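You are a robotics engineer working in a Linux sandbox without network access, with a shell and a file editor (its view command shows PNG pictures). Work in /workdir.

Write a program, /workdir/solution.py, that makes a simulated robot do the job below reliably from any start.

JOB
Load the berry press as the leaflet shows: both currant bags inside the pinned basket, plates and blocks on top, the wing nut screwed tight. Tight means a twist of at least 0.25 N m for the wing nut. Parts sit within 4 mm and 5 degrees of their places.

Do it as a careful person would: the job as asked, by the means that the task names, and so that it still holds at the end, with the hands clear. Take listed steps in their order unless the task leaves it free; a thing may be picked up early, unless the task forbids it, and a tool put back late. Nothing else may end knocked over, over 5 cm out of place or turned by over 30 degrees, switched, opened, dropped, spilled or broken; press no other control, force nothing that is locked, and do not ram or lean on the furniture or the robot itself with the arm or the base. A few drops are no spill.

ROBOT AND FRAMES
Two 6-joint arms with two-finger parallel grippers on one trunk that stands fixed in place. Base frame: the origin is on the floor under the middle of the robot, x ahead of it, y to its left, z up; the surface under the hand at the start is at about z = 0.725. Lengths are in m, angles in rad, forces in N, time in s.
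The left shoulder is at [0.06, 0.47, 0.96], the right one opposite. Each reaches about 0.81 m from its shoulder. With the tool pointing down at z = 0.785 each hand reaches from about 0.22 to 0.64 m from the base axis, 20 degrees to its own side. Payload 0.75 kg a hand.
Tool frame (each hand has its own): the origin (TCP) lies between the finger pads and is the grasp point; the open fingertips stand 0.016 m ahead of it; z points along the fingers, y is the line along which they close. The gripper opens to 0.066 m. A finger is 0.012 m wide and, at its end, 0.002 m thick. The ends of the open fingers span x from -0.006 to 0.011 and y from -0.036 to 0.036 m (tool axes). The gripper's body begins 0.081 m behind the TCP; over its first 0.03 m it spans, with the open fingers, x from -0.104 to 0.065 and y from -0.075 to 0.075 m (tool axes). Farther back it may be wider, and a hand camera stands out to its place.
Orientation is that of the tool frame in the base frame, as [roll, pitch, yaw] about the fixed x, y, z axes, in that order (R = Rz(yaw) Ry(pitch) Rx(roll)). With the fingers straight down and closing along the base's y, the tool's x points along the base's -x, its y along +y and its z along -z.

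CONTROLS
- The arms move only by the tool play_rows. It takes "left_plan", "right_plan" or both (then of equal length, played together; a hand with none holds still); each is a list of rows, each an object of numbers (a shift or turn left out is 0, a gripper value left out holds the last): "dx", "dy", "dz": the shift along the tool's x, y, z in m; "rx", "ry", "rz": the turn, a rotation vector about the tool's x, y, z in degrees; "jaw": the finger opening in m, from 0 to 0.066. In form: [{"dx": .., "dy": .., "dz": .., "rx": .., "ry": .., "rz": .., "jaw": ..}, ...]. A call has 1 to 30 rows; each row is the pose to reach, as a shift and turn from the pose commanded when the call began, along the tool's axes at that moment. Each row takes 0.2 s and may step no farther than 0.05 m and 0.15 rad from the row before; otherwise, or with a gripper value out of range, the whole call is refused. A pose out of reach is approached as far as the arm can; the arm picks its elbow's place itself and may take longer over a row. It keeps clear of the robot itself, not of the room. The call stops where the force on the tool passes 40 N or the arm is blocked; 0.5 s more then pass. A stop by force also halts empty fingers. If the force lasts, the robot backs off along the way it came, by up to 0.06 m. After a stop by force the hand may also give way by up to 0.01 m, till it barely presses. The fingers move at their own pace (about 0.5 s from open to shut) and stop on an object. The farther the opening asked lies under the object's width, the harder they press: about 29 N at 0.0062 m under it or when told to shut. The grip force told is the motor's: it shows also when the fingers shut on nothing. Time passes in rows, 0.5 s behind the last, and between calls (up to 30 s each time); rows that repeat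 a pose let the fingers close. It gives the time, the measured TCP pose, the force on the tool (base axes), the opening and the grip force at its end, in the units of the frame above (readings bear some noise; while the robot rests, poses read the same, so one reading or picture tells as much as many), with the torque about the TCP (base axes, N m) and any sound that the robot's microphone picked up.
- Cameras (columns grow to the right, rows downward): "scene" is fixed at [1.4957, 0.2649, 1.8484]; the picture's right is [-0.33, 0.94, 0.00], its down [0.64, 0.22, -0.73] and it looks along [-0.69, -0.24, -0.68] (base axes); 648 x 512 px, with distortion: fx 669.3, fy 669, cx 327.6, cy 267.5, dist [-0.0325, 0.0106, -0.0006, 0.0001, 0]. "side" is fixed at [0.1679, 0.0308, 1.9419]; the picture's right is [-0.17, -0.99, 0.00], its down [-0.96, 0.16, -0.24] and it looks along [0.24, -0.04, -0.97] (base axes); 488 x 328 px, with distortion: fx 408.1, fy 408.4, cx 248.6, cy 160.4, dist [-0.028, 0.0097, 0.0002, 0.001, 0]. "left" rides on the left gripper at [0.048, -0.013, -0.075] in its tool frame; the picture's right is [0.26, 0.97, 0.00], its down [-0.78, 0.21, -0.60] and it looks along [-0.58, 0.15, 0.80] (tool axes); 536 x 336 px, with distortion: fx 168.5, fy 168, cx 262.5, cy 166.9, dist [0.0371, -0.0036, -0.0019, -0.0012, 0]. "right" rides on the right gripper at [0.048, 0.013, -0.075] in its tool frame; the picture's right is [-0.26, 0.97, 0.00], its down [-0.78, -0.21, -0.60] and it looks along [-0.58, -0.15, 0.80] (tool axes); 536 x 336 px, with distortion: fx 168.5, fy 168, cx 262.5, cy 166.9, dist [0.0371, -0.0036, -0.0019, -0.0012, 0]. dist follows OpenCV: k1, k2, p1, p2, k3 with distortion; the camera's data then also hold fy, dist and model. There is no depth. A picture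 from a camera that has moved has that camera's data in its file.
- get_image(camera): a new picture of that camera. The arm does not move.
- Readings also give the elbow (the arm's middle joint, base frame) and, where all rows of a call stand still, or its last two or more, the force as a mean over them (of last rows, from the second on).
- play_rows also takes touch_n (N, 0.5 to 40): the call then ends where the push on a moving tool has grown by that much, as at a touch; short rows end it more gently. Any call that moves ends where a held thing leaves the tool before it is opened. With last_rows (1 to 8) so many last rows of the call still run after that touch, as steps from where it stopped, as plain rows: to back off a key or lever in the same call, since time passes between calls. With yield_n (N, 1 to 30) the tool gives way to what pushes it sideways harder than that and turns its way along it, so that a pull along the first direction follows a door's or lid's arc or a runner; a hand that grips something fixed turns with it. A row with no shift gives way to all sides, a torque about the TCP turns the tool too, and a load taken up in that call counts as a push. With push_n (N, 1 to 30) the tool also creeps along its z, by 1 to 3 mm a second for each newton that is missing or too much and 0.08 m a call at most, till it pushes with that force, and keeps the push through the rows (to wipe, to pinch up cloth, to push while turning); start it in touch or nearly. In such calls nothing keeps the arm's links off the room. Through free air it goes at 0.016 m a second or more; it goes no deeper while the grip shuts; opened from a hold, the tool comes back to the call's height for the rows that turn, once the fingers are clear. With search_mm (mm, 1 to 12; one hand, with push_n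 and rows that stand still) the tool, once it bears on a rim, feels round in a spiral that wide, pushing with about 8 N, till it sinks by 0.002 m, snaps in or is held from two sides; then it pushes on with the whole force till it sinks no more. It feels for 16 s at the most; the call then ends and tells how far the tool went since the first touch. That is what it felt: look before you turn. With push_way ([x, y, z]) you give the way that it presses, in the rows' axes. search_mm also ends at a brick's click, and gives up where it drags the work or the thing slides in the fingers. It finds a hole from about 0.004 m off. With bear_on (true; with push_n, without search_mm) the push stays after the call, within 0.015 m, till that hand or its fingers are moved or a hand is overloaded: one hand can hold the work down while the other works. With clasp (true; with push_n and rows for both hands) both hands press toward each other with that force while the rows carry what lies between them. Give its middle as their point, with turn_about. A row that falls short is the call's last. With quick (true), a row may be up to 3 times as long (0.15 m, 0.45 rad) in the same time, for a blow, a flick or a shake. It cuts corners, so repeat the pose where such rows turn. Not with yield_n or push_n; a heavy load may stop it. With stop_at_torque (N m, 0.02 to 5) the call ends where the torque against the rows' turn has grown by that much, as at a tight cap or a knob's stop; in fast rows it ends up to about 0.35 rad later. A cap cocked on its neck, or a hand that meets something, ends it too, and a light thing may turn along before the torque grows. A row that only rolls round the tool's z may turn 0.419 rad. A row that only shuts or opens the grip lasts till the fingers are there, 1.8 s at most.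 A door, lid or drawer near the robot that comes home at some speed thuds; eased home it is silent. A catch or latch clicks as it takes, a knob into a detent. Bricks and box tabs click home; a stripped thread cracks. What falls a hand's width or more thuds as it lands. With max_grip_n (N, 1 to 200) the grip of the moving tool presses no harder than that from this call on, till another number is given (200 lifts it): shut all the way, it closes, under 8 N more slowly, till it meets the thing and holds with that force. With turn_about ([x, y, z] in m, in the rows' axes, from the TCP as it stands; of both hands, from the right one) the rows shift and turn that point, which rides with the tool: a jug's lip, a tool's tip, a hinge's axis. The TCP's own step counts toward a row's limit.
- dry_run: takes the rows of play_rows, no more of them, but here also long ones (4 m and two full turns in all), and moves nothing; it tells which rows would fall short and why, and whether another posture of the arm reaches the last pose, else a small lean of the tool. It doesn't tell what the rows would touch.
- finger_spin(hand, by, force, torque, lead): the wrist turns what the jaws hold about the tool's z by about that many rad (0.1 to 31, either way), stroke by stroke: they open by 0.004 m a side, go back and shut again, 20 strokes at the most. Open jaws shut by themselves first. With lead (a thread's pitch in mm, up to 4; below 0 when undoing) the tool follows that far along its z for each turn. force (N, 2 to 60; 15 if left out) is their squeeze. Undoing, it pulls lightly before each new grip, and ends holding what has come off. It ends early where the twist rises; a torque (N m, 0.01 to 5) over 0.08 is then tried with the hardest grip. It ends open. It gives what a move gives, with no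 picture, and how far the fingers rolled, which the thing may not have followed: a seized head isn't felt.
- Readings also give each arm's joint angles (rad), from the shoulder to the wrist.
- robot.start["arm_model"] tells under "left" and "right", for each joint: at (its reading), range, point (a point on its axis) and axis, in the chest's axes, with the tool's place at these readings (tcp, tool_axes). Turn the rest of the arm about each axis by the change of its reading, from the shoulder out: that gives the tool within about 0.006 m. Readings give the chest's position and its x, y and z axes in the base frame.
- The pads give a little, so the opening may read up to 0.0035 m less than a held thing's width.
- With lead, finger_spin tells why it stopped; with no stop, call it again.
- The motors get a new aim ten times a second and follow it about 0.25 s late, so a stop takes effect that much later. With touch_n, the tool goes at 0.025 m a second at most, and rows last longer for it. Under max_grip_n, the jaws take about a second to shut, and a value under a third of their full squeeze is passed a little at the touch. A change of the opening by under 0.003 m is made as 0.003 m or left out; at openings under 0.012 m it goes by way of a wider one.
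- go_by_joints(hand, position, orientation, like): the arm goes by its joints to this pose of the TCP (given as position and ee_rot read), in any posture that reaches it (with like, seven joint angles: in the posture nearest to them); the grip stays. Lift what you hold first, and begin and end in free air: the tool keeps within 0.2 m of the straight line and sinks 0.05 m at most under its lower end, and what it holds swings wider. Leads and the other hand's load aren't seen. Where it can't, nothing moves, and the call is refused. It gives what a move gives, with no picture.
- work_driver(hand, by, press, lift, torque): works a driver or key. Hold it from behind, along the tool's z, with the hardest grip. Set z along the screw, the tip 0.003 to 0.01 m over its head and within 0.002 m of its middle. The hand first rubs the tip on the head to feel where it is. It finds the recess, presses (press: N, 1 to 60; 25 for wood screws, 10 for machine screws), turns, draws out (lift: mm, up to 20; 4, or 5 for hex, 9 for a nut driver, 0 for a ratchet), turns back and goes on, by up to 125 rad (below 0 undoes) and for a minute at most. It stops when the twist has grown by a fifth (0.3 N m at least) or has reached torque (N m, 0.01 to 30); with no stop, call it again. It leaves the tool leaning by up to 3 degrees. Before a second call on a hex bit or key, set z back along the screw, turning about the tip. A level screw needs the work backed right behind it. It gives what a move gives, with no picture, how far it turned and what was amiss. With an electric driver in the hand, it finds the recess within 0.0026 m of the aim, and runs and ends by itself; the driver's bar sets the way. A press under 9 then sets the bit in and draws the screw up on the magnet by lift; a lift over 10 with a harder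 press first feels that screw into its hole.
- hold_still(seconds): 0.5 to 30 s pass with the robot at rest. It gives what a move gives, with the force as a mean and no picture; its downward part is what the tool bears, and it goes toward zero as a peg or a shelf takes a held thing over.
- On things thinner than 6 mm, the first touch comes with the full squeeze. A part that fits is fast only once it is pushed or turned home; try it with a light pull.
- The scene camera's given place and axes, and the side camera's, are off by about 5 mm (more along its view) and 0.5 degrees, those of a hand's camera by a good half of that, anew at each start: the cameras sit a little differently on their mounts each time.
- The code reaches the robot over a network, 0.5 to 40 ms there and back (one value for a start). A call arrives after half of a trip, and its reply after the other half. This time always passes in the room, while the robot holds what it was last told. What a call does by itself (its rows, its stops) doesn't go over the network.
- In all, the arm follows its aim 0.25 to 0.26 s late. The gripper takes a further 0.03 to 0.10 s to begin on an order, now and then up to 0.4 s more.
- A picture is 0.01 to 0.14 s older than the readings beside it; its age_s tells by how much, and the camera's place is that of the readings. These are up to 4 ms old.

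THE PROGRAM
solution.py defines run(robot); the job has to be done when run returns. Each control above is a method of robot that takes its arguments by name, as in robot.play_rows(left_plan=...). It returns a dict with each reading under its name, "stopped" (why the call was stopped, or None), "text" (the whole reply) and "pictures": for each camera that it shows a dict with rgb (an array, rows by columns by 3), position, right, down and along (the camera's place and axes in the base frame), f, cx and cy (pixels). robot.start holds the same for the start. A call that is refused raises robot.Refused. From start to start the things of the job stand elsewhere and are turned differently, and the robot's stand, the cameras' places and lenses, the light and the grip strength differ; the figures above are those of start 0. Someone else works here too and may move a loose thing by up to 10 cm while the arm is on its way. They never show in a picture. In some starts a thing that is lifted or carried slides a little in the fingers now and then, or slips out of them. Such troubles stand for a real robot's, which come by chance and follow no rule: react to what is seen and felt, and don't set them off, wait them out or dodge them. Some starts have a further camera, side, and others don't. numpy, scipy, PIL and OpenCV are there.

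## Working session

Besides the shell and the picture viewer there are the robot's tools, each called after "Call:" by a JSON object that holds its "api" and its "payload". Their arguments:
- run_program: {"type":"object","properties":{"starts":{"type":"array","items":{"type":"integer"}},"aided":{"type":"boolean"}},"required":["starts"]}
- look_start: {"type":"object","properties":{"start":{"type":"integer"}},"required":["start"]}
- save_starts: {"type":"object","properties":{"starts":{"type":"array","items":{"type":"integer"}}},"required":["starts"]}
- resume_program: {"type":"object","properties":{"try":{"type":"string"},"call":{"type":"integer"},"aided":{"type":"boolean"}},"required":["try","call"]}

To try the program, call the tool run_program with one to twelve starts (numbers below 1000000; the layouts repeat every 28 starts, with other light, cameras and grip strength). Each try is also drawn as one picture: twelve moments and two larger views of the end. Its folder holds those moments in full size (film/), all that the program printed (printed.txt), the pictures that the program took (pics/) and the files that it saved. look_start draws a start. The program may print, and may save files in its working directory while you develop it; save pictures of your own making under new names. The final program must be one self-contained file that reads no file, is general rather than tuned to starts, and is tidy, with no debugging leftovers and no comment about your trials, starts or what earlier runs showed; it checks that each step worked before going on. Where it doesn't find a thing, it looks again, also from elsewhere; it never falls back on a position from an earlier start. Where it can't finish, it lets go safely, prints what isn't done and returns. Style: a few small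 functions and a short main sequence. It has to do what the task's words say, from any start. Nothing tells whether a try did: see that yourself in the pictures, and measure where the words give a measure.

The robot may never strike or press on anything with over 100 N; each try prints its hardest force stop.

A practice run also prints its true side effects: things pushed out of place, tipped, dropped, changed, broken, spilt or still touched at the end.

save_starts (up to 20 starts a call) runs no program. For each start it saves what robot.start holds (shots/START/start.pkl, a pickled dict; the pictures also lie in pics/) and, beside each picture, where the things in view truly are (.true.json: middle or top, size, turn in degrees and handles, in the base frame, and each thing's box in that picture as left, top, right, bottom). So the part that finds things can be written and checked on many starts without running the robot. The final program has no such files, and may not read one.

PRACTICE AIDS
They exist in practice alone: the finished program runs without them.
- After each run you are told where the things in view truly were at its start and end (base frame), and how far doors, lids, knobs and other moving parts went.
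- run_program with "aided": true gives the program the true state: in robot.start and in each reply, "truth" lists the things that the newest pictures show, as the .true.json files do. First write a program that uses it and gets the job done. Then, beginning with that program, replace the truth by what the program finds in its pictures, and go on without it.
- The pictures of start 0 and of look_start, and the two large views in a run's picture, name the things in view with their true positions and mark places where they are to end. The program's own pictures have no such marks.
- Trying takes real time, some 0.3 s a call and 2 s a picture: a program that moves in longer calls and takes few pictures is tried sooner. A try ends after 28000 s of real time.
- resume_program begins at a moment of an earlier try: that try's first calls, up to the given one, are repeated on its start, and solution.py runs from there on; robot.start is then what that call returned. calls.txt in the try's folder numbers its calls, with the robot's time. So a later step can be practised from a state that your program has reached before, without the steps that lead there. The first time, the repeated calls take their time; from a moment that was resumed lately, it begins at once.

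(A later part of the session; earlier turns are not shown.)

```bash
cd /workdir; cat src/a_geom.py src/b_shapes.py src/c_vision.py
```

```text
"""Loads the berry press: bags, basket halves, pins, plates, blocks, wing nut.

The hand cameras fit edge models of the parts, which also corrects the arms' readings.
Each part is then carried to its place under visual control, and checked there.
"""
from collections import namedtuple
from contextlib import suppress
from copy import copy
from functools import partial
from itertools import groupby, product
from operator import attrgetter

import cv2
import numpy as np
from numpy.linalg import inv, norm
from scipy.interpolate import interp1d
from scipy.linalg import block_diag
from scipy.spatial import cKDTree
from scipy.spatial.distance import cdist
from scipy.spatial.transform import Rotation

TABLE = 0.725
MM = 0.001
DEG = np.pi / 180
DOWN = np.diag([-1.0, 1.0, -1.0, 1.0])
OPEN, EMPTY = 0.066, 0.002  # Openings of the fingers.
PAD = np.array([3.4, 0, 11]) * MM  # Where the fingers take hold, in the tool frame.


class Trouble(Exception):
    """A step did not work out, and may be tried again."""


class Failure(Exception):
    """The job cannot be finished."""


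# ---------------------------------------------------------------- poses

def pose(position=(0, 0, 0), rotation=None):
    T = np.eye(4)
    T[:3, 3] = position
    if rotation is not None:
        T[:3, :3] = rotation
    return T


def rot(vector):
    return cv2.Rodrigues(np.array(vector, float))[0]


def shift(x=0.0, y=0.0, z=0.0):
    return pose((x, y, z))


def turn(x=0.0, y=0.0, z=0.0):
    return pose(rotation=rot((x, y, z)))


def flat(x, y, yaw, z=TABLE):
    return shift(x, y, z) @ turn(z=yaw)


def heading(T):
    return np.arctan2(T[1, 0], T[0, 0])


def apply(T, points):
    return points @ np.swapaxes(T[..., :3, :3], -1, -2) + T[..., None, :3, 3]


def nudge(T, step):
    """Shifts poses by step[:3] and turns them about their origin by step[3:], in base axes."""
    T = T.copy()
    T[..., :3, :3] = rot(step[3:]) @ T[..., :3, :3]
    T[..., :3, 3] += step[:3]
    return T


def gap(A, B):
    """The nudge that takes B to A."""
    return np.r_[A[:3, 3] - B[:3, 3], Rotation.from_matrix(A[:3, :3] @ B[:3, :3].T).as_rotvec()]


def spread(length, angle):
    return np.r_[np.broadcast_to(length, 3) * MM, np.broadcast_to(angle, 3) * DEG]


# ---------------------------------------------------------------- shapes (mm, as lists of quads)

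# Colours of faces that look up, with the table as 1.
COLOURS = dict(table=(1, 1, 1), red=(1.25, .52, .5), steel=(1.4, 1.35, 1.35), wood=(1.5, 1.17, .8),
               dark=(.9, .66, .55), oak=(1.27, .94, .65), brass=(1.5, 1.12, .55), black=(.5, .48, .49),
               green=(.72, 1.15, .8), bag=(1.4, .98, 1.12), paper=(1.65, 1.6, 1.55), finger=(.4, .38, .36),
               hole=(.1, .1, .1))
MATERIALS = list(COLOURS)


def loft(rings, closed=True):
    rings = np.array(rings, float)
    ahead = np.roll(rings, -1, 1)
    quads = np.stack([rings[:-1], ahead[:-1], ahead[1:], rings[1:]], 2)
    return (quads if closed else quads[:, :-1]).reshape(-1, 4, 3)


def lathe(profile, count=16, arc=None):
    a = np.linspace(*arc, count) if arc else np.linspace(0, 2 * np.pi, count, endpoint=False)
    return loft([np.c_[r * np.cos(a), r * np.sin(a), z + 0 * a] for r, z in profile], not arc)


def tube(inner, outer, bottom, top, *rest):
    return lathe([(inner, bottom), (outer, bottom), (outer, top), (inner, top), (inner, bottom)], *rest)


def segment(radius, chord, levels):
    """A D-shaped prism; levels are (scale, height) pairs."""
    edge = np.arcsin(chord / radius)
    a = np.linspace(edge, np.pi - edge, 25)
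    outline = radius * np.c_[np.cos(a), np.sin(a)]
    middle = outline.mean(0)
    levels = [(0, levels[0][1]), *levels, (0, levels[-1][1])]
    return loft([np.c_[middle + (outline - middle) * scale, z + 0 * a] for scale, z in levels])


def box(x0, x1, y0, y1, z0, z1):
    low, high = [np.array([(x0, y0, z), (x1, y0, z), (x1, y1, z), (x0, y1, z)]) for z in (z0, z1)]
    return np.concatenate([loft([low, high]), [low[::-1], high]])


def around(quads, degrees):
    return np.concatenate([quads @ rot((0, 0, a * DEG)).T for a in degrees])


class Mesh:
    """Coloured quads, with their edges and a cloud of surface points."""

    def __init__(self, **parts):
        self.quads = np.concatenate([q for quads in parts.values() for q in quads]) * MM
        self.material = np.concatenate([[MATERIALS.index(m)] * len(q) for m in parts for q in parts[m]])
        q = self.quads
        normal = np.cross(q[:, 2] - q[:, 0], q[:, 3] - q[:, 1])
        self.normal = normal / (norm(normal, axis=1)[:, None] + 1e-15)
        corners, edges = np.round(q * 1e5 + .01).astype(int), {}
        for face in np.flatnonzero(norm(normal, axis=1) > 1e-12):
            for k in range(4):
                a, b = sorted([tuple(corners[face, k]), tuple(corners[face, (k + 1) % 4])])
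                if a != b:
                    edges.setdefault((self.material[face], a, b), [face, k, face])[2] = face
        face, k, other = np.array(list(edges.values())).T
        fold = np.where(face == other, 0, (self.normal[face] * self.normal[other]).sum(1))
        keep = fold < .9999
        self.faces, self.crease = np.c_[face, other][keep], fold[keep] < .8
        self.tails, self.heads = q[face, k][keep], q[face, (k + 1) % 4][keep]
        self.cloud, self.skin = self.cover(q), self.cover(q, 2 * MM)
        self.foot = self.cloud[self.cloud[:, 2] < 4 * MM]
        self.crown = self.cloud[self.cloud[:, 2] > q[..., 2].max() - 4 * MM]
        main = self.cover(q[self.material == self.material[0]])
        self.middle, self.bulk = main.mean(0), norm(main.std(0))
        self.radius = norm(self.cloud - self.middle, axis=1).max()

    @staticmethod
    def cover(quads, spacing=4 * MM):
        points = []
        for a, b, c, d in quads:
            s = np.linspace(0, 1, 2 + int(max(norm(b - a), norm(c - d)) / spacing))[:, None, None]
            t = np.linspace(0, 1, 2 + int(max(norm(d - a), norm(c - b)) / spacing))[:, None]
            points.append(((a + (b - a) * s) * (1 - t) + (d + (c - d) * s) * t).reshape(-1, 3))
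        points = np.concatenate(points)
        return points[np.unique(np.round(points / spacing), axis=0, return_index=True)[1]]


def basket_half(colour, eye):
    boards = [around(box(57, 63.2, -5.55, 5.55, 0, 100), np.linspace(13.9, 166.1, 11)),
              box(48.2, 64.9, 2, 6.2, 0, 99.9), box(-64.9, -48.2, 2, 6.2, 0, 99.9)]
    bands = [tube(63.7, 65.3, z, z + 13, 25, (.03, np.pi - .03)) for z in (12, eye)]
    eyes = around(tube(3.8, 8.5, eye + .3, eye + 12) + [77, 0, 0], (0, 180))
    return Mesh(wood=boards, **{colour: bands + [eyes]})


# Sections of a finger along the tool's z: z, x from, x to, thickness.
FINGER = np.array([(-68, -8, 24, 18.5), (-57.3, -18, 35.5, 18.5), (-53.2, -19.2, 32.4, 18.5),
                   (-39, -15.6, 20.5, 22.2), (-15, -9.6, 15.7, 12.1), (16, -1.7, 8.7, 1.2)])


def finger(side):
    rings = [[(a, .24 + (16 - z) * .043, z), (b, .24 + (16 - z) * .043, z), (b, .24 + t, z), (a, .24 + t, z)]
             for z, a, b, t in [*FINGER, (16, 3, 3, 0)]]
    return Mesh(finger=[(loft(rings) * [1, side, 1])[:, ::side]])


FINGERS = {side: finger(side) for side in (1, -1)}
SHAPES = dict(
    press=Mesh(red=[lathe([(0, 28.3), (98.2, 28.3), (99.6, 47.8), (96.3, 47.8), (94, 33.6), (0, 33.6)], 60),
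                    around(box(67.5, 75, -6.9, 6.9, 33.6, 42.7), range(30, 360, 60)),
                    box(-44.3, 44.3, -6.7, 6.7, 33.6, 41.6), box(-66.9, 66.9, -1.2, 1.2, 33.6, 40.1),
                    tube(0, 5.7, 97, 119) @ rot((np.pi / 2, 0, 0)).T + [0, 0, 33]],
               steel=[tube(0, 5.7, 33.6, 175)]),
    black=basket_half("black", 72),
    green=basket_half("green", 86),
    bag=Mesh(bag=[segment(54, 9, [(.92, 0), (.99, 7.7), (.968, 57.7), (.953, 65.9), (.948, 67.9)])]),
    plate=Mesh(wood=[segment(55.2, 7.3, [(1, 0), (1, 11.3)]), box(-37.8, 37.8, 22, 35.7, 11.3, 27.6),
                     *[box(a, b, 22, 35.7, 27.6, 33.4) for a, b in ((-37.8, -33.1), (-8.8, 8.8), (33.1, 37.8))]]),
    holder=Mesh(oak=[box(-45, 45, -25, 25, 0, 34)]),
    block=Mesh(dark=[box(-11, 11, -40, 40, 0, 23.8)]),
    nut=Mesh(black=[lathe([(0, 0), (27.1, 0), (27.1, 6.2), (16.8, 11), (14.8, 37.5), (13.4, 39.3), (6.2, 39.3)], 32),
                    around(box(13.4, 44.5, -4.1, 4.1, 21.3, 35.6), (0, 180))],
             hole=[lathe([(6.2, 39.3), (6.2, 5), (0, 5)])]),
    pin=Mesh(brass=[lathe([(0, 40.3), (7.8, 40.3), (7.8, 60.2), (5.9, 62), (0, 62)])],
             steel=[lathe([(0, 0), (1, 0), (3, 8.9), (3, 40.3)], 12)]),
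    leaflet=Mesh(paper=[box(-2, 2, -210, 210, 0, 325) @ rot((0, 35 * DEG, 0)).T]))


# ---------------------------------------------------------------- pictures

def tint(rgb):
    """Brightness and two colour axes, on which shade counts for little."""
    return np.log(np.asarray(rgb, "f4") + .08) @ np.float32([[.2, .9, .5], [.2, -.9, .5], [.2, 0, -1]])


def painted(colour, up):
    return tint(colour * (.62 + .38 * np.clip(up, -.4, 1))[..., None])


def pick(image, uv):
    """Interpolated pixel values at an array of picture positions."""
    where = uv.reshape(len(uv), -1, 2).astype("f4")
    return cv2.remap(image, where, None, cv2.INTER_LINEAR, borderMode=cv2.BORDER_REPLICATE).reshape(*uv.shape[:-1], -1)


def lookup(image, uv):
    """The pixel values nearest to a list of picture positions."""
    u, v = np.rint(uv).clip(0, np.array(image.shape[::-1]) - 1).astype(int).T
    return image[v, u]


def table_grid(cell, height=0.0):
    x, y = np.meshgrid(np.arange(.17, .88, cell), np.arange(-.66, .66, cell), indexing="ij")
    return np.stack([x, y, 0 * x + TABLE + height], -1)


class View:
    """An undistorted picture, scaled to the table's grey. T is the camera's pose."""

    def __init__(self, picture, grey):
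        self.K = np.array([[picture["f"], 0, picture["cx"]], [0, picture["fy"], picture["cy"]], [0, 0, 1]])
        axes = np.c_[picture["right"], picture["down"], picture["along"]]
        self.T = pose(picture["position"], Rotation.from_matrix(axes).as_matrix())
        rgb, inside = [cv2.undistort(image, self.K, np.array(picture["dist"]))
                       for image in (picture["rgb"], np.full(picture["rgb"].shape[:2], 255, "u1"))]
        self.valid = cv2.erode((inside > 254).astype("u1"), np.ones((5, 5)), borderValue=0) > 0
        uv = self.project(table_grid(.01)[8:42, 15:-15].reshape(-1, 3))
        uv = uv[((uv > 15) & (uv < [rgb.shape[1] - 15, .45 * rgb.shape[0]])).all(1)].astype(int)
        table = rgb[uv[:, 1], uv[:, 0]].astype("f4")
        table = table[(np.ptp(table, axis=1) < .2 * table.mean(1)) & (table.mean(1) > .4 * grey.mean())]
        self.grey = np.median(table, 0) if len(table) > 60 else grey
        self.rgb = cv2.GaussianBlur(rgb / self.grey, (0, 0), .7)
        self.tint = tint(self.rgb)
        self.soft = cv2.GaussianBlur(self.tint, (0, 0), 2)

    def pixels(self, points):
        """Picture positions of points in the camera's frame."""
        return points[..., :2] / np.maximum(points[..., 2:], 1e-4) * self.K[[0, 1], [0, 1]] + self.K[:2, 2]

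    def project(self, points):
        return self.pixels(apply(inv(self.T), points))

    def raster(self, quads):
        """For each pixel the nearest quad's number (from 1) and its inverse depth."""
        height, width = self.valid.shape
        uv = self.pixels(quads)
        normal = np.cross(quads[:, 2] - quads[:, 0], quads[:, 3] - quads[:, 1])
        offset = (normal * quads[:, 0]).sum(1)

        def spans(start, end, limit):
            start, end = np.ceil([start, end]).clip(0, limit).astype(int)
            count = np.maximum(end - start, 0)
            return count, np.arange(count.sum()) - np.repeat(np.cumsum(count) - count - start, count)

        facing = (offset < 0) & (quads[..., 2].min(1) > .004)
        count, y = spans(uv[..., 1].min(1), uv[..., 1].max(1) * facing, height)
        face = np.repeat(np.arange(len(quads)), count)
        a, b = uv[face], np.roll(uv[face], -1, 1)
        t = (y[:, None] - a[..., 1]) / (b[..., 1] - a[..., 1] + 1e-9)
        cut, hit = a[..., 0] + t * (b[..., 0] - a[..., 0]), (t >= 0) & (t <= 1)
        count, x = spans(np.where(hit, cut, 1e9).min(1), np.where(hit, cut, -1).max(1), width)
        plane = normal[face] / offset[face, None] @ inv(self.K)
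        near = np.repeat(plane[:, 0], count) * x + np.repeat(plane[:, 1] * y + plane[:, 2], count)
        buffer = np.zeros(height * width, np.int64)
        np.maximum.at(buffer, np.repeat(y * width, count) + x,
                      (near * 1e6).astype(np.int64) << 16 | np.repeat(face + 1, count))
        buffer = buffer.reshape(height, width)
        return buffer & 0xffff, (buffer >> 16).astype("f4") * 1e-6

    def relief(self):
        """Where the picture has edges, whatever their colour and contrast."""
        slope = norm([cv2.Sobel(self.tint, -1, *way) for way in ((1, 0), (0, 1))], axis=(0, 3))
        slope = (slope / (slope + .3)).astype("f4")
        return slope - cv2.GaussianBlur(slope, (0, 0), 2.5)

    def window(self, centre, radius):
        """The part of the view round a point of the room."""
        part = copy(self)
        size = int(radius * self.K[0, 0] * 1.5 / max(apply(inv(self.T), centre[None])[0, 2], .03)) + 12
        u, v = self.project(centre[None])[0].clip(0, self.valid.shape[::-1]).astype(int)
        left, top = max(u - size, 0), max(v - size, 0)
        for layer in ("valid", "rgb", "tint", "soft"):
            setattr(part, layer, getattr(self, layer)[top:v + size, left:u + size].copy())
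        part.valid[[0, -1]] = part.valid[:, [0, -1]] = False
        part.K = self.K - [[0, 0, left], [0, 0, top], [0, 0, 0]]
        return part


class Render:
    """What a view should show of bodies, given as (mesh, pose) pairs."""

    def __init__(self, view, bodies):
        self.view, self.bodies = view, bodies
        self.face, self.near = view.raster(np.concatenate([apply(inv(view.T) @ T, m.quads) for m, T in bodies]))
        self.material = material = np.concatenate([[0]] + [m.material for m, _ in bodies])
        up = np.concatenate([[1]] + [m.normal @ T[2, :3] for m, T in bodies])
        self.colour = painted(np.array(list(COLOURS.values()))[material], up)
        self.body = np.repeat(np.arange(-1, len(bodies)), [1] + [len(m.quads) for m, _ in bodies])
        fingers = (material == MATERIALS.index("finger"))[self.face].astype("u1")
        self.free = view.valid & (cv2.dilate(fingers, np.ones((9, 9))) == 0)
        self.far = cv2.erode(self.near, np.ones((3, 3)))

    def edges(self, index, spacing=4):
        """Points on a body's visible edges, with their normals and the expected step in tint."""
        view, (mesh, T) = self.view, self.bodies[index]
        M = inv(view.T) @ T
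        front = (((inv(M)[:3, 3] - mesh.quads[:, 0]) * mesh.normal).sum(1) > 0)[mesh.faces]
        a, b = apply(M, mesh.tails), apply(M, mesh.heads)
        shown = np.flatnonzero(((front[:, 0] != front[:, 1]) | mesh.crease & front[:, 0])
                               & (a[:, 2] > .01) & (b[:, 2] > .01))
        run = view.pixels(b[shown]) - view.pixels(a[shown])
        length = norm(run, axis=1).clip(1e-6, 600)
        ends = np.r_[0, np.cumsum(length)]
        along = np.arange(spacing / 2, ends[-1], spacing)
        k = np.searchsorted(ends, along) - 1
        t, edge = ((along - ends[k]) / length[k])[:, None], shown[k]
        points = mesh.tails[edge] + t * (mesh.heads - mesh.tails)[edge]
        local = apply(M, points)
        uv, normal = view.pixels(local), run[k][:, ::-1] * [1, -1] / norm(run[k], axis=1)[:, None].clip(1e-6)
        step = self.colour[lookup(self.face, uv + 1.3 * normal)] - self.colour[lookup(self.face, uv - 1.3 * normal)]
        free = view.valid if mesh in FINGERS.values() else self.free
        ok = lookup(free, uv) & (lookup(self.far, uv) * (local[:, 2] - .0015) < 1) & (norm(step, axis=1) > .08)
        return Edges(view, points[ok], uv[ok], normal[ok], step[ok])

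    def shown(self, index):
        """The share of a body that lies in the picture and is not hidden by others."""
        mesh, T = self.bodies[index]
        uv = self.view.project(apply(T, mesh.cloud[::3]))
        return (lookup(self.free, uv) & np.isin(self.body[lookup(self.face, uv)], (-1, index))).mean()

    def likeness(self, index):
        """How well the picture's colours agree with a body's, from 0 to 1."""
        mask = (self.body[self.face] == index) & self.free
        miss = self.view.tint[mask] - self.colour[self.face[mask]]
        return np.exp(-(miss ** 2).sum(1) / .12).sum() / (mask.sum() + 1)

    def gain(self, index):
        """How many pixels a body explains better than the bare table does."""
        mask = (self.body[self.face] == index) & self.free
        body, table = [np.exp(-((self.view.tint[mask] - colour) ** 2).sum(1) / .06).sum()
                       for colour in (self.colour[self.face[mask]], self.colour[0])]
        return body - table

    def search(self, indices, scatter, pivot, tries=400):
        """The nudge of these bodies about a pivot that best lays their outlines on the picture's."""
        view, edges = self.view, [self.edges(k) for k in indices]
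        if sum(len(e.uv) for e in edges) < LEAST_EDGES:
            return np.zeros(6)
        points = np.concatenate([apply(self.bodies[k][1], e.points) for k, e in zip(indices, edges)])
        uv, across = np.concatenate([e.uv for e in edges]), 3 * np.concatenate([e.normal for e in edges])
        drawn = cv2.GaussianBlur(self.colour[self.face], (0, 0), 2)
        step = pick(drawn, uv + across) - pick(drawn, uv - across)
        weight = (step ** 2).sum(1) + 1e-6
        random = np.random.default_rng(0)
        k = random.choice(len(points), min(tries // 3, 200), p=weight / weight.sum())
        points, across, step, weight = points[k] - pivot, across[k], step[k], weight[k]
        best, free = np.zeros((1, 6)), self.free.astype("f4")
        for scale in (1, .4, .2, .1):
            z = np.r_[best, best[random.integers(len(best), size=tries)] + scale * random.normal(size=(tries, 6))]
            turns = Rotation.from_rotvec(z[:, 3:] * scatter[3:]).as_matrix()
            uv = view.project(points @ turns.transpose(0, 2, 1) + (z[:, :3] * scatter[:3] + pivot)[:, None])
            seen, found = pick(free, uv)[..., 0], pick(view.soft, uv + across) - pick(view.soft, uv - across)
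            match = (2 * (found * step).sum(2) / ((found ** 2).sum(2) + weight)).clip(0) ** 2
            score = (match * seen + .15 * (1 - seen)).mean(1) - .002 * (z ** 2).sum(1)
            best = z[np.argsort(-score)[:int(2 + 25 * scale)]]
        return best[0] * scatter


class Edges:
    """Model edge points, and the edges of the picture that lie across them."""

    def __init__(self, view, points, uv, normal, step):
        self.view, self.points, self.uv, self.normal, self.step = view, points, uv, normal, step

    def scan(self, reach):
        offsets = np.arange(-reach - 2, reach + 3.)
        line = self.uv[:, None] + offsets[:, None] * self.normal[:, None]
        aside = 1.3 * self.normal[:, None, ::-1] * [1, -1]

        def slope(image):
            profile = (pick(image, line) + pick(image, line + aside) + pick(image, line - aside)) / 3
            return profile[:, 2:] - profile[:, :-2]

        size, g = norm(self.step, axis=1)[:, None], slope(self.view.tint)
        r = ((g * self.step[:, None]).sum(2) / size).clip(0) ** 2 / (norm(g, axis=2) + 1e-3)
        peak = r[:, 1:-1]
        self.strength = ((peak >= r[:, :-2]) & (peak > r[:, 2:])) * peak ** 2 / (peak ** 2 + (.3 * size) ** 2 + .0009)
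        g = slope(self.view.rgb)
        a, b, c = [(part * g[:, 1:-1]).sum(2) for part in (g[:, :-2], g[:, 1:-1], g[:, 2:])]
        self.offsets = offsets[2:-2] + (.5 * (c - a) / (2 * b - a - c).clip(1e-6)).clip(-1, 1)
        return self

    def pull(self, T, blur):
        """For the body at T: normal equations for nudging it onto the picture's edges, and the share that fits."""
        view, world = self.view, apply(T, self.points)
        local = apply(inv(view.T), world)
        now = ((view.pixels(local) - self.uv) * self.normal).sum(1)
        weights = self.strength * np.exp(-.5 * ((self.offsets - now[:, None]) / blur) ** 2)
        total = weights.sum(1)
        miss, trust = (weights * self.offsets).sum(1) / (total + 1e-9) - now, total / (total + .15)
        g = self.normal * view.K[[0, 1], [0, 1]] / local[:, 2:]
        g = np.c_[g, -(g * local[:, :2]).sum(1) / local[:, 2]] @ view.T[:3, :3].T
        J = np.c_[g, np.cross(world - T[:3, 3], g)]
        # Errors along one outline are alike, so many points tell little more than some dozens.
        weighted = J.T * trust / (blur ** 2 * (3 + trust.sum() / 25))
        return weighted @ J, weighted @ miss, trust.mean()


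# Rounds of edge fitting: how many pixels to scan, and the blurs to use in turn.
ROUNDS = ((8, (4, 4, 3, 2, 2)), (5, (2, 2, 1.5, 1.5)), (3, (1.2, 1.2, 1, 1)))
LEAST_EDGES = 12


def lever(point, pivot):
    """Turns a nudge about a pivot into the same nudge about another point."""
    A = np.eye(6)
    A[:3, 3:] = np.cross(point - pivot, np.eye(3))
    return A


def fit(view, mesh, start, scatter, others):
    """Fits one body among others to the view. Gives its pose and how good the fit is."""
    T, prior, share = start, np.diag(1 / scatter ** 2), 0
    for reach, blurs in ROUNDS:
        render = Render(view, [(mesh, T)] + others)
        edges = render.edges(0, 3)
        if len(edges.uv) < LEAST_EDGES:
            return T, 0
        edges.scan(reach)
        for blur in blurs:
            H, b, share = edges.pull(T, blur)
            T = nudge(T, np.linalg.solve(H + prior, b - prior @ gap(T, start)))
    return T, share * render.likeness(0) ** .5


def tip_scores(view, poses):
    """For poses of a pin: how well the picture shows a grey shaft that ends in a point just there."""
    def at(points):
        return pick(view.tint, view.project(apply(poses, MM * (np.array(points) + [slide, 0, 0]))))

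    scores = []
    for slide in np.linspace(-1.5, 1.5, 5):
        shaft = np.median(at([(x, 0, z) for z in (12, 15, 18, 21) for x in (-1.5, 0, 1.5)]), 1)
        inside, beyond, beside = [np.exp(-((at(points) - shaft[:, None]) ** 2).sum(2) / .03).mean(1) for points in (
            [(x * z / 6, 0, z) for z in (2.5, 4, 6, 8, 11) for x in (-1, 0, 1)],
            [(x, 0, z) for z in (-1.5, -3, -5) for x in (-1, 0, 1)],
            [(x * (2.5 + .28 * z), 0, z) for z in (0, 2, 4, 6) for x in (-1, 1)])]
        scores.append((inside - (beyond + beside) / 2) * np.exp(-((shaft - tint((.75, .68, .65))) ** 2).sum(1) / .16))
    return np.max(scores, 0)


def finger_bodies(tool, width):
    return [(mesh, tool @ shift(y=side * width / 2)) for side, mesh in FINGERS.items()]


def camera_mount(view, read, width):
    """The camera's pose in the tool frame, from the fingers' outlines."""
    view.T = given = inv(read) @ view.T
    bodies, prior = finger_bodies(np.eye(4), width), np.diag(1 / spread(2.5, .25) ** 2)
    for reach, blurs in ((14, (7, 7, 5, 5, 3.5, 3.5)), *ROUNDS):
        render = Render(view, bodies)
        edges = [render.edges(k).scan(reach) for k in (0, 1)]
        for blur in blurs:
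            H, b = prior, -prior @ gap(view.T, given)
            for edge, (_, T) in zip(edges, bodies):
                A = -lever(T[:3, 3], view.T[:3, 3])
                part = edge.pull(T, blur)
                H, b = H + A.T @ part[0] @ A, b + A.T @ part[1]
            view.T = nudge(view.T, np.linalg.solve(H, b))
    return view.T
```

```bash
cd /workdir; cat src/d_world.py src/e_arm.py
```

```text
# ---------------------------------------------------------------- where things are

COUNTS = dict(press=1, leaflet=1, black=1, green=1, bag=2, holder=1, plate=2, block=2, nut=1, pin=2)
WOBBLE = spread(1.5, .4)
ON_TABLE = spread((20, 20, .3), (.2, .2, 15))
GOOD_FIT = dict(press=.42, leaflet=.35, black=.4, green=.4, bag=.45, holder=.5, plate=.45, block=.5, nut=.45, pin=.4)
# Changes of pose that leave a thing looking much the same.
STAVES = [turn(z=k * 15.2 * DEG) for k in range(-2, 3)]
LOOKALIKES = dict(press=[turn(z=k * 12 * DEG) for k in range(-2, 3)], black=STAVES, green=STAVES,
                  pin=[np.eye(4), shift(z=.102) @ turn(x=np.pi)])


def resting(kind):
    """How a thing rests on the table, with its middle over the origin."""
    mesh = SHAPES[kind]
    T = turn(x=90 * DEG * (kind == "pin")) @ pose(-mesh.middle)
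    return shift(z=-min(apply(T, mesh.cloud)[:, 2].min(), T[2, 3])) @ T


LAST_SEEN = 2  # The weight of a hint at where a thing got lost.
Hint = namedtuple("Hint", "weight kind spot")
Find = namedtuple("Find", "score gain kind T whole")


class Thing:
    def __init__(self, kind, slot):
        self.kind, self.mesh, self.slot = kind, SHAPES[kind], slot
        self.T = None
        self.fit, self.clear, self.corrections, self.mishaps = None, False, 0, []
        self.loose = kind != "leaflet"

    @property
    def middle(self):
        return apply(self.T, self.mesh.middle[None])[0]

    def slop(self, view):
        """The covariance of what flaws of the model and of the picture do to one fit."""
        way = self.middle - view.T[:3, 3]
        L = lever(self.T[:3, 3], self.middle)
        shifts = (way @ way) * (np.outer(way, way) * (.002 / self.mesh.bulk) ** 2 + np.eye(3) * .001 ** 2)
        doubt = block_diag(shifts, np.eye(3) * (.4 * DEG + norm(way) * .002 / self.mesh.bulk) ** 2)
        return L @ doubt @ L.T * dict(bag=6, leaflet=400).get(self.kind, 1)


class World:
    """The poses of all things and the errors of the arms' readings, in one Kalman filter."""

    def __init__(self, robot, arms):
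        self.robot, self.arms = robot, arms
        kinds = [kind for kind, count in COUNTS.items() for _ in range(count)]
        self.things = [Thing(kind, slice(24 + 6 * k, 30 + 6 * k)) for k, kind in enumerate(kinds)]
        self.P = np.eye(24 + 6 * len(kinds))
        self.hints, self.placed, self.extent, self.tight = [], {}, None, False
        for k, arm in enumerate(arms):
            arm.slot, arm.seen = slice(12 * k, 12 * k + 12), arm.read
            # The joints' offsets nearly cancel at the tool, in the middle of its workspace.
            S = arm.sway(shift(.5, .2 * arm.side, TABLE + .1) @ DOWN)[:3, :6] / (3 * MM)
            self.P[arm.slot, arm.slot] = block_diag(inv(np.eye(6) / (3 * DEG) ** 2 + S.T @ S), np.diag(WOBBLE ** 2))

    def known(self, *kinds):
        return [t for t in self.things if t.T is not None and (not kinds or t.kind in kinds)]

    @property
    def press(self):
        if self.things[0].T is None:
            raise Trouble("the press is not where it was")
        return self.things[0]

    def missing(self):
        return [t for t in self.things if t.T is None]

    def loosen(self, node, T, scatter, frame=None):
        """Adds doubt about a pose: scatter holds in the axes and about the origin of frame."""
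        frame = pose(T[:3, 3]) if frame is None else frame
        L = lever(T[:3, 3], frame[:3, 3]) @ np.kron(np.eye(2), frame[:3, :3]) * scatter
        self.P[node.slot, node.slot] += L @ L.T

    def put(self, thing, T, scatter, frame=None):
        thing.T = T
        self.P[thing.slot] = self.P[:, thing.slot] = 0
        self.loosen(thing, T, scatter, frame)

    def unseat(self, thing):
        thing.loose, self.placed = True, {key: t for key, t in self.placed.items() if t is not thing}

    def lose(self, thing, spot):
        thing.T = None
        self.unseat(thing)
        self.hints.append(Hint(LAST_SEEN, thing.kind, spot))

    def doubt(self, arm):
        """The covariance of the tool's pose."""
        S = arm.sway(arm.read)
        return S @ self.P[arm.slot, arm.slot] @ S.T

    def bodies(self, arm, things):
        return [(t.mesh, t.T) for t in things] + finger_bodies(arm.true, arm.width)

    def predict(self, arm):
        """Takes the arm's way since its last picture into account."""
        way = gap(arm.read, arm.seen)
        far = min(norm(way[:3]) / .25 + norm(way[3:]) / 1.5, 1.5)
        kept, wobble, A = .96 * np.exp(-far), slice(arm.slot.start + 6, arm.slot.stop), np.eye(len(self.P))
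        arm.errors[6:] *= kept
        A[wobble] *= kept
        if arm.load:
            A[arm.load.slot, arm.load.slot] = np.kron(np.eye(2), rot(way[3:]))
        self.P = A @ self.P @ A.T
        self.P[wobble, wobble] += np.diag(WOBBLE ** 2) * (1 - kept ** 2)
        if arm.load:
            arm.load.T = arm.true @ arm.in_hand
        for thing in self.known():
            self.loosen(thing, thing.T, spread((.3, .3, .03), (.03, .03, .3)))
        arm.seen = arm.read
        return far

    def correct(self, arm, view, things, step):
        arm.errors += step[arm.slot]
        view.T = arm.true @ arm.mount
        if arm.load:
            arm.load.T = arm.true @ arm.in_hand
        for thing in things:
            thing.T = nudge(thing.T, step[thing.slot])
        if arm.load:
            arm.in_hand = inv(arm.true) @ arm.load.T

    def update(self, arm, view, coarse=False, slid=False):
        """Lays the known things' edges on the picture, and notes how well each one fits."""
        things, prior = self.known(), inv(self.P)
        view.T = arm.true @ arm.mount
        total, S = np.zeros(len(prior)), arm.sway(arm.read)
        if coarse:
            render, doubt = Render(view, self.bodies(arm, things)), self.doubt(arm)
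            fixed = [k for k, t in enumerate(things) if t is not arm.load]
            step = render.search(fixed, np.sqrt(np.diag(doubt)) + spread(1.5, .2), arm.true[:3, 3], 700)
            total[arm.slot] = -self.P[arm.slot, arm.slot] @ S.T @ np.linalg.solve(doubt, step)
            if slid:
                step = render.search([things.index(arm.load)], spread(2.5, 4), arm.true[:3, 3])
                total[arm.load.slot] = lever(arm.load.T[:3, 3], arm.true[:3, 3]) @ step
            self.correct(arm, view, things, total)
        for reach, blurs in ROUNDS:
            render = Render(view, self.bodies(arm, things))
            edges = {t: render.edges(k) for k, t in enumerate(things)}
            edges = {t: e.scan(reach) for t, e in edges.items() if len(e.uv) >= LEAST_EDGES}
            for blur in blurs:
                H, b, shares = prior.copy(), -prior @ total, {}
                for thing, edge in edges.items():
                    A = np.zeros((6, len(b)))
                    A[:, thing.slot] = np.eye(6)
                    if thing is not arm.load:
                        A[:, arm.slot] = -lever(thing.T[:3, 3], arm.read[:3, 3]) @ S
                    part, pull, shares[thing] = edge.pull(thing.T, blur)
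                    K = A.T @ inv(np.eye(6) + part @ thing.slop(view)) * (slid or thing is not arm.load)
                    H += K @ part @ A
                    b += K @ pull
                step = np.linalg.solve(H, b)
                total += step
                self.correct(arm, view, things, step)
        self.P = inv(H)
        for k, thing in enumerate(things):
            thing.fit = shares[thing] * render.likeness(k) ** .5 if thing in shares else None
            thing.clear = thing in shares and render.shown(k) > .7 and near(view, thing.middle)

    def look(self, arm, anew=()):
        """Takes a picture, brings everything up to date with it, and looks anew for what does not fit."""
        view, far, load = arm.picture(), self.predict(arm), arm.load
        small = load is not None and load.kind == "pin"
        slid = load is not None and (arm.imprint is None or shifted(view, *arm.imprint, slack=small))
        if slid:
            self.loosen(load, load.T, spread((1.5, .6, 1.5), (1.2, 3.5, 1.5)) / (1 + small), arm.true @ pose(PAD))
        self.update(arm, view, far > .25 or slid, slid)
        if slid:
            render = Render(view, self.bodies(arm, [load]))
            mask = render.material[render.face] == MATERIALS.index("brass") if small else render.body[render.face] == 0
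            arm.imprint = view.relief(), cv2.dilate(mask.astype("f4"), np.ones((5, 5))) * render.free
        doubtful = {t: (t.T, t.middle) for t in self.known()
                    if t.loose and t is not arm.load and (t in anew or t.clear and t.fit < .85 * GOOD_FIT[t.kind])}
        for thing in doubtful:
            thing.T = None
        self.discover(arm, view, [(thing.kind, [T]) for thing, (T, _) in doubtful.items()])
        for thing, (T, spot) in doubtful.items():
            if thing.T is None and (thing.fit or 0) > .7 * GOOD_FIT[thing.kind] and not self.taken(spot):
                thing.T = T
            elif thing.T is None:
                self.lose(thing, spot)
        return view

    def taken(self, spot):
        """Whether a known thing is at this spot or covers it."""
        ways = [apply(t.T, t.mesh.cloud) - spot for t in self.known() if t.kind != "leaflet"]
        return (any(norm((spot - t.middle)[:2]) < .02 for t in self.known())
                or any(((norm(way[:, :2], axis=1) < .003) & (way[:, 2] > .01)).sum() for way in ways))

    def identify(self, arm, view, kind, guesses):
        """The best fit of a thing of this kind, starting from some guesses of its pose."""
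        mesh, others = SHAPES[kind], self.bodies(arm, self.known())
        lean = np.sqrt(np.diag(self.doubt(arm))[3:5].max()) / DEG

        def attempt(start):
            part = view.window(apply(start, mesh.middle[None])[0], mesh.radius)
            scatter = np.maximum(settled(kind, start)[1] / 2, spread((0, 0, 1 + 2 * lean), (lean, lean, 12)))
            T, score = fit(part, mesh, start, scatter, others)
            render = Render(part, [(mesh, T)] + others)
            whole = render.shown(0) > (.15 if kind == "leaflet" else .7)
            return Find(score, render.gain(0), kind, T, whole)

        best = max(map(attempt, guesses), key=attrgetter("score"), default=Find(0, 0, kind, None, False))
        if best.score > .15 and kind in LOOKALIKES:
            best = max((attempt(best.T @ change) for change in LOOKALIKES[kind]), key=attrgetter("score"))
        return best

    def unexplained(self, arm, view):
        """The tint, against the table's, of what no known thing covers; and what the fingers leave free."""
        render = Render(view, self.bodies(arm, self.known()))
        mask = render.free & (cv2.dilate((render.face > 0).astype("u1"), np.ones((3, 3))) == 0)
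        return (view.tint - tint((1, 1, 1))) * mask[..., None], render.free

    def spout_heading(self, arm, view):
        """The press's heading by its spout, a narrow red streak outside the rim. None if the view hides it."""
        render = Render(view, self.bodies(arm, [t for t in self.known() if t is not self.press]))
        r, a = np.meshgrid(np.array([108, 111, 114]) * MM, np.arange(0, 360, 2) * DEG)
        uv = view.project(self.press.T[:3, 3] + np.stack([r * np.sin(a), -r * np.cos(a), 0 * a + 36 * MM], -1))
        red = pick(view.tint[..., 1] * (render.free & (render.face == 0)), uv).mean((1, 2))
        peak = red - np.maximum(np.roll(red, 4), np.roll(red, -4)).clip(0)
        return a[peak.argmax(), 0] if peak.max() > .25 else None

    def candidates(self, arm, view, kind):
        """Groups of poses at which the view may show a thing of this kind that is not known yet."""
        if kind == "leaflet":
            bodies = self.bodies(arm, self.known())
            behind = [flat(p.T[0, 3] + .2, p.T[1, 3], 0) for p in self.known("press")]
            return [[nudge(T, Render(view, [(SHAPES[kind], T)] + bodies).search(
                [0], spread((40, 60, 0), (0, 0, 7)), T[:3, 3], 1000))] for T in behind if near(view, T[:3, 3])]
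        contrast, free = self.unexplained(arm, view)
        return ([matches(view, contrast, kind, spot) for spot in spots(view, contrast, free, kind)]
                + [propped(view, t.T) for t in self.known("holder") if kind == "pin" and near(view, t.middle)])

    def discover(self, arm, view, leads=()):
        """Searches a view for things whose place is not known. What explains most of a spot gets it."""
        kinds = [kind for kind in COUNTS if any(t.kind == kind for t in self.missing())]
        leads = [*leads] + [(kind, guesses) for kind in kinds for guesses in self.candidates(arm, view, kind)]
        finds = [self.identify(arm, view, *lead) for lead in leads]
        claimed, count = [], len(self.known())
        for find in sorted(finds, key=lambda find: -find.gain * find.score):
            wanted = [t for t in self.missing() if t.kind == find.kind]
            if find.score < .6 * GOOD_FIT[find.kind] or not wanted:
                continue
            spot = apply(find.T, SHAPES[find.kind].middle[None])[0]
            if self.taken(spot) or any(norm(spot - other) < .03 for other in claimed):
                continue
            claimed.append(spot)
            if find.whole and find.score > GOOD_FIT[find.kind]:
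                self.put(wanted[0], *settled(find.kind, find.T))
            else:
                self.hints.append(Hint(find.score / GOOD_FIT[find.kind], find.kind, spot))
        if len(self.known()) > count:
            self.update(arm, view)


def shifted(view, relief, mask, slack):
    """Whether the edges of an earlier picture fit better away from where they were, by more than slack pixels."""
    now = np.pad(view.relief(), 12)
    match = cv2.matchTemplate(now, relief * mask, cv2.TM_CCORR) / np.sqrt(cv2.matchTemplate(now ** 2, mask, cv2.TM_CCORR) + .01)
    return match[12 - slack:13 + slack, 12 - slack:13 + slack].max() < .88 * match.max()


def near(view, point):
    """Whether the view looks down on a point steeply enough to tell what lies there."""
    way = point - view.T[:3, 3]
    return norm(way[:2]) < -way[2]


def spots(view, contrast, free, kind):
    """Places, with table round them, whose colour suggests a thing of this kind."""
    mesh, cell = SHAPES[kind], .005
    grid = table_grid(cell, apply(resting(kind), mesh.middle[None])[0, 2])
    colour, plain = np.array(COLOURS[MATERIALS[mesh.material[0]]]), (contrast ** 2).sum(2)
    miss = [((contrast + tint((1, 1, 1)) - painted(colour, np.array(up))) ** 2).sum(2) for up in (0, 1)]
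    alike = (np.minimum(*miss) < np.minimum(plain, .1)).astype("f4")
    blur = .45 * mesh.bulk / cell
    blobs = cv2.GaussianBlur(pick(alike, view.project(grid))[..., 0], (0, 0), blur)
    peaks = (blobs == cv2.dilate(blobs, np.ones((2 * int(2 * blur) + 1,) * 2))) & (blobs > .15)
    a, found = np.arange(0, 360, 15) * DEG, []
    for spot in grid[peaks][np.argsort(-blobs[peaks])]:
        ring = view.project(spot + min(mesh.radius + .01, .12) * np.c_[np.cos(a), np.sin(a), 0 * a])
        shown = lookup(free, ring)
        if near(view, spot) and shown.mean() > .4 and (lookup(plain, ring)[shown] < .1).mean() > (.5 * (kind != "press")):
            found.append(spot)
    return found[:4]


def matches(view, contrast, kind, spot):
    """The three poses of a thing near a spot whose colours best explain the picture."""
    mesh, rest, found = SHAPES[kind], resting(kind), []
    part = view.window(spot, mesh.radius)
    left, top = (view.K - part.K)[:2, 2].round().astype(int)
    seen = contrast[top:, left:][:part.valid.shape[0], :part.valid.shape[1]]
    slack = int(min(seen.shape[:2]) * .2) + 1
    seen = cv2.copyMakeBorder(seen, *[slack] * 4, cv2.BORDER_CONSTANT, value=0)
    for yaw in np.arange(0, dict(press=15, block=180, holder=180, nut=180).get(kind, 360), 15) * DEG:
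        T = flat(*spot[:2], yaw) @ rest
        middle = apply(T, mesh.middle[None])[0]
        render = Render(part, [(mesh, T)])
        drawn = (render.colour - render.colour[0])[render.face]
        _, best, _, where = cv2.minMaxLoc(2 * cv2.matchTemplate(seen, drawn, cv2.TM_CCORR) - (drawn ** 2).sum())
        ray = part.T[:3, :3] @ inv(part.K) @ np.r_[part.project(middle[None])[0] + where - slack, 1]
        found.append((best, pose(part.T[:3, 3] + ray * (middle[2] - part.T[2, 3]) / ray[2] - middle) @ T))
    return [T for best, T in sorted(found, key=lambda match: -match[0])[:3] if best > 0]


def propped(view, holder):
    """Poses of a pin that leans on the holder's edge and has its head where the picture is yellowest."""
    poses = np.array([holder @ turn(z=side * 90 * DEG) @ shift(along * MM, out * MM) @ turn(x=25 * DEG)
                      for side, (out, width) in enumerate(((47, 45), (67, 25)) * 2) for along in range(-width, width + 1, 4)])
    yellow = pick(view.tint, view.project(apply(poses, SHAPES["pin"].middle[None])))[:, 0] @ [0, -1, 1]
    return [poses[k] for k in np.argsort(-yellow)[:3] if yellow[k] > .3]


def settled(kind, T):
    """The pose of rest on the table that is nearest to T, and the doubt about it. A propped pin stays as it is."""
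    if kind == "pin" and T[2, 2] > .5:
        return T, spread((20, 20, 2), 15)
    rest, middle = resting(kind), apply(T, SHAPES[kind].middle[None])[0]
    R = T[:3, :3] @ rest[:3, :3].T
    return flat(*middle[:2], np.arctan2(R[1, 0] - R[0, 1], R[0, 0] + R[1, 1])) @ rest, ON_TABLE


# ---------------------------------------------------------------- arms

def eased(rows):
    """Shares of a way that takes about that many rows at full pace, and begins and ends gently."""
    t = np.linspace(0, 1, int(1.5 * rows) + 3)[1:]
    return np.sin(t * np.pi / 2) ** 2


def straight(start, end, pace=0.03):
    step = gap(end, start)
    return [nudge(start, step * t) for t in eased(max(norm(step[:3]) / pace, norm(step[3:]) / 0.1))]


def wiggle(T, reach):
    """Poses that spiral out from T, sideways and in heading, and back again."""
    t = np.linspace(0, 1, 28)[1:]
    size, a = reach * np.minimum(1, 4 * np.minimum(t, 1 - t)), 6 * np.pi * t
    return [nudge(T, step) for step in np.c_[np.cos(a), np.sin(a), 0 * a, 0 * a, 0 * a, .6 * np.sin(a * 2 / 3)]
            * size[:, None] * spread(1, 1)] if reach else []


class Arm:
    """One arm: kinematics, and moves that make up for the friction in its joints."""

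    LOWEST = np.array([-2.0, -0.3, 0.33, -2.2, 0.25, -2.95])
    HIGHEST = np.array([2.0, 2.2, 2.5, 2.2, 2.1, 2.95])
    LAG = np.array([[-.13, .25, -.8, -.2, -.2, -.2], [.13, 2.65, .05, .2, .2, .2]]) * DEG
    LAG_RANGE = np.array([.15, .6, .6, .2, .3, .2]) * DEG

    def __init__(self, robot, name):
        model = robot.start["arm_model"][name]
        shoulder, elbow, wrist = np.array(model["point"])[[1, 3, 5]]
        self.robot, self.name = robot, name
        self.side = np.sign(shoulder[1])
        self.shoulder = shoulder + robot.start["chest position"]
        self.upper, self.fore, self.hand = norm([elbow - shoulder, wrist - elbow, model["tcp"] - wrist], axis=1)
        self.lag = self.LAG.copy()
        self.jaw = OPEN
        self.errors = np.zeros(12)  # Offsets of the six joints, and a nudge of the tool for all else.
        self.mounts, self.mount, self.grey = [], None, np.full(3, 140, "f4")
        self.load = self.in_hand = self.imprint = None
        self.note(robot.start)
        self.sent = self.read

    @property
    def true(self):
        """Where the tool really is, as far as the pictures tell."""
        return self.reached(self.joints(self.read))

    def picture(self):
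        """Takes a picture. The first few also serve to find out how the camera sits on the hand."""
        view = View(self.robot.get_image(camera=self.name)["pictures"][self.name], self.grey)
        self.grey = view.grey
        if len(self.mounts) < 7:
            self.mounts.append(camera_mount(copy(view), self.read, self.width))
            self.mount = nudge(self.mounts[0], np.median([gap(m, self.mounts[0]) for m in self.mounts], 0))
        return view

    def joints(self, T):
        """Azimuth, lift, elbow bend, forearm roll, wrist pitch and spin for tool poses."""
        a, b = self.upper, self.fore
        wrist = T[..., :3, 3] - self.hand * T[..., :3, 2] - self.shoulder
        far = norm(wrist, axis=-1)
        azimuth = np.arctan2(wrist[..., 1], wrist[..., 0])
        bend = np.arccos(((far ** 2 - a * a - b * b) / (2 * a * b)).clip(-1, 1))
        lift = np.arcsin(wrist[..., 2] / far) + np.arctan2(b * np.sin(bend), a + b * np.cos(bend))
        forearm = Rotation.from_euler("ZY", np.stack([azimuth, bend - lift], -1)).inv().as_matrix()
        G = forearm @ T[..., :3, :3] @ rot((0, -np.pi / 2, 0))
        return np.stack([azimuth, lift, bend, np.arctan2(G[..., 1, 0], -G[..., 2, 0]),
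                         np.arccos(G[..., 0, 0].clip(-1, 1)), np.arctan2(G[..., 0, 1], G[..., 0, 2])], -1)

    def tool(self, q):
        azimuth = rot((0, 0, q[0]))
        forearm = azimuth @ rot((0, q[2] - q[1], 0))
        R = forearm @ Rotation.from_euler("XYX", q[3:]).as_matrix() @ rot((0, np.pi / 2, 0))
        elbow = self.shoulder + self.upper * azimuth @ [np.cos(q[1]), 0, np.sin(q[1])]
        return pose(elbow + self.fore * forearm[:, 0] + self.hand * R[:, 2], R)

    def reached(self, readings):
        return nudge(self.tool(readings + self.errors[:6]), self.errors[6:])

    def readings(self, T):
        """What the joints read with the tool at these true poses, or as near to them as it reaches."""
        q = self.joints(self.within_reach(nudge(T, -self.errors[6:]))) - self.errors[:6]
        q[..., 4] = np.minimum(q[..., 4], self.HIGHEST[4] + .03)
        return q

    def sway(self, T):
        """How each of the errors nudges the tool at a pose."""
        q = self.joints(T)
        return np.c_[np.transpose([gap(self.tool(q + 1e-5 * e), self.tool(q)) / 1e-5 for e in np.eye(6)]), np.eye(6)]

    def within_reach(self, T):
        """Draws poses in toward the shoulder where the elbow would be nearly straight."""
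        wrist = T[..., :3, 3] - self.hand * T[..., :3, 2] - self.shoulder
        longest = (self.upper + self.fore) * np.cos(self.LOWEST[2] / 2)
        share = np.sqrt(longest ** 2 - wrist[..., 2:] ** 2) / norm(wrist[..., :2], axis=-1, keepdims=True)
        T = T.copy()
        T[..., :2, 3] -= wrist[..., :2] * (1 - share).clip(0)
        return T

    def forearm(self, T):
        """Points along the underside of the forearm for tool poses."""
        azimuth, lift, bend = np.moveaxis(self.joints(T)[..., None, :3], -1, 0)
        way = np.stack([np.cos(bend - lift) * np.cos(azimuth), np.cos(bend - lift) * np.sin(azimuth), np.sin(lift - bend)], -1)
        return apply(T, np.array([[0, 0, -self.hand]])) - way * np.linspace(.04, .2, 7)[:, None] - [0, 0, .04]

    def margin(self, T):
        """How far (rad) the joints stay from their limits with the tool at these true poses."""
        q = self.joints(T) - self.errors[:6]
        return np.minimum(q - self.LOWEST, self.HIGHEST - q).min(-1)

    def note(self, reply):
        rotation = Rotation.from_euler("xyz", reply[self.name + "_ee_rot"]).as_matrix()
        self.read = pose(reply[self.name + "_position"], rotation)
        self.width = reply[self.name + "_width"]
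        self.reply = reply

    def jump(self, T):
        """Goes to a pose by the joints, which also makes the commanded pose known."""
        angles = Rotation.from_matrix(T[:3, :3]).as_euler("xyz")
        self.sent = T
        self.note(self.robot.go_by_joints(hand=self.name, position=T[:3, 3].tolist(), orientation=angles.tolist()))

    def give_up(self, reason):
        self.jump(self.read)
        raise Trouble(f"the {self.name} arm was stopped: {reason}")

    def play(self, aims, **guard):
        """Commands these poses one after the other, in rows short enough for the robot."""
        poses = [self.sent]
        for aim in aims:
            last, step = poses[-1], gap(aim, poses[-1])
            count = int(max(norm(step[:3]) / 0.048, norm(step[3:]) / 0.145)) + 1
            poses += [nudge(last, step * (k + 1) / count) for k in range(count)]
        for first in range(1, len(poses), 30):
            steps = [gap(inv(self.sent) @ T, np.eye(4)) / spread(1000, 1) for T in poses[first:first + 30]]
            rows = [dict(zip(("dx", "dy", "dz", "rx", "ry", "rz"), step.tolist()), jaw=self.jaw) for step in steps]
            self.note(self.robot.play_rows(**{self.name + "_plan": rows}, **guard))
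            self.sent = poses[first + len(rows) - 1]
            if self.reply["stopped"] or norm(gap(self.sent, self.read)[:3]) > .08:
                self.give_up(self.reply["stopped"] or "it fell short")
            if self.load and self.width < EMPTY:
                self.give_up("the fingers are empty")

    def follow(self, path, free=True, **guard):
        """Leads the tool through poses. Each joint is commanded ahead by its lag for the way that it moves.

        The shoulder's lag grows with the reach. In free air, what is left of the error corrects the lags.
        """
        at, aim, way, aims = self.joints(self.read), self.joints(self.sent), np.full(6, -1), []
        for q, T in zip(self.readings(np.array(path)), path):
            moves, lag = np.abs(q - at) > 0.05 * DEG, self.lag.copy()
            lag[:, 1] *= .4 + 1.2 * norm((T[:3, 3] - self.shoulder)[:2])
            way = np.where(moves, q > at, way)
            aim = np.where(moves, q + lag[way, range(6)], aim)
            at = np.where(moves, q, at)
            aims.append(self.tool(aim))
        self.play(aims + aims[-1:], **guard)
        if free and norm(gap(self.tool(at), self.read)[:2]) > .02:
            self.give_up("it strayed")
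        if free:
            moved = np.flatnonzero(way >= 0)
            self.lag[way[moved], moved] += 0.3 * (at - self.joints(self.read))[moved]
            self.lag = self.lag.clip(self.LAG - self.LAG_RANGE, self.LAG + self.LAG_RANGE)

    def line(self, goal, pace=0.02, free=True):
        self.follow(straight(self.true, goal, pace), free)

    def grip(self, opening):
        """Moves the fingers, once the hand no longer bears down on anything."""
        for _ in range(8):
            if self.reply[self.name + "_wrist_force"][2] > 11:
                self.play([shift(z=MM) @ self.sent])
        self.jaw = float(np.clip(opening, 0, OPEN))
        self.play([self.sent] * 3)
```

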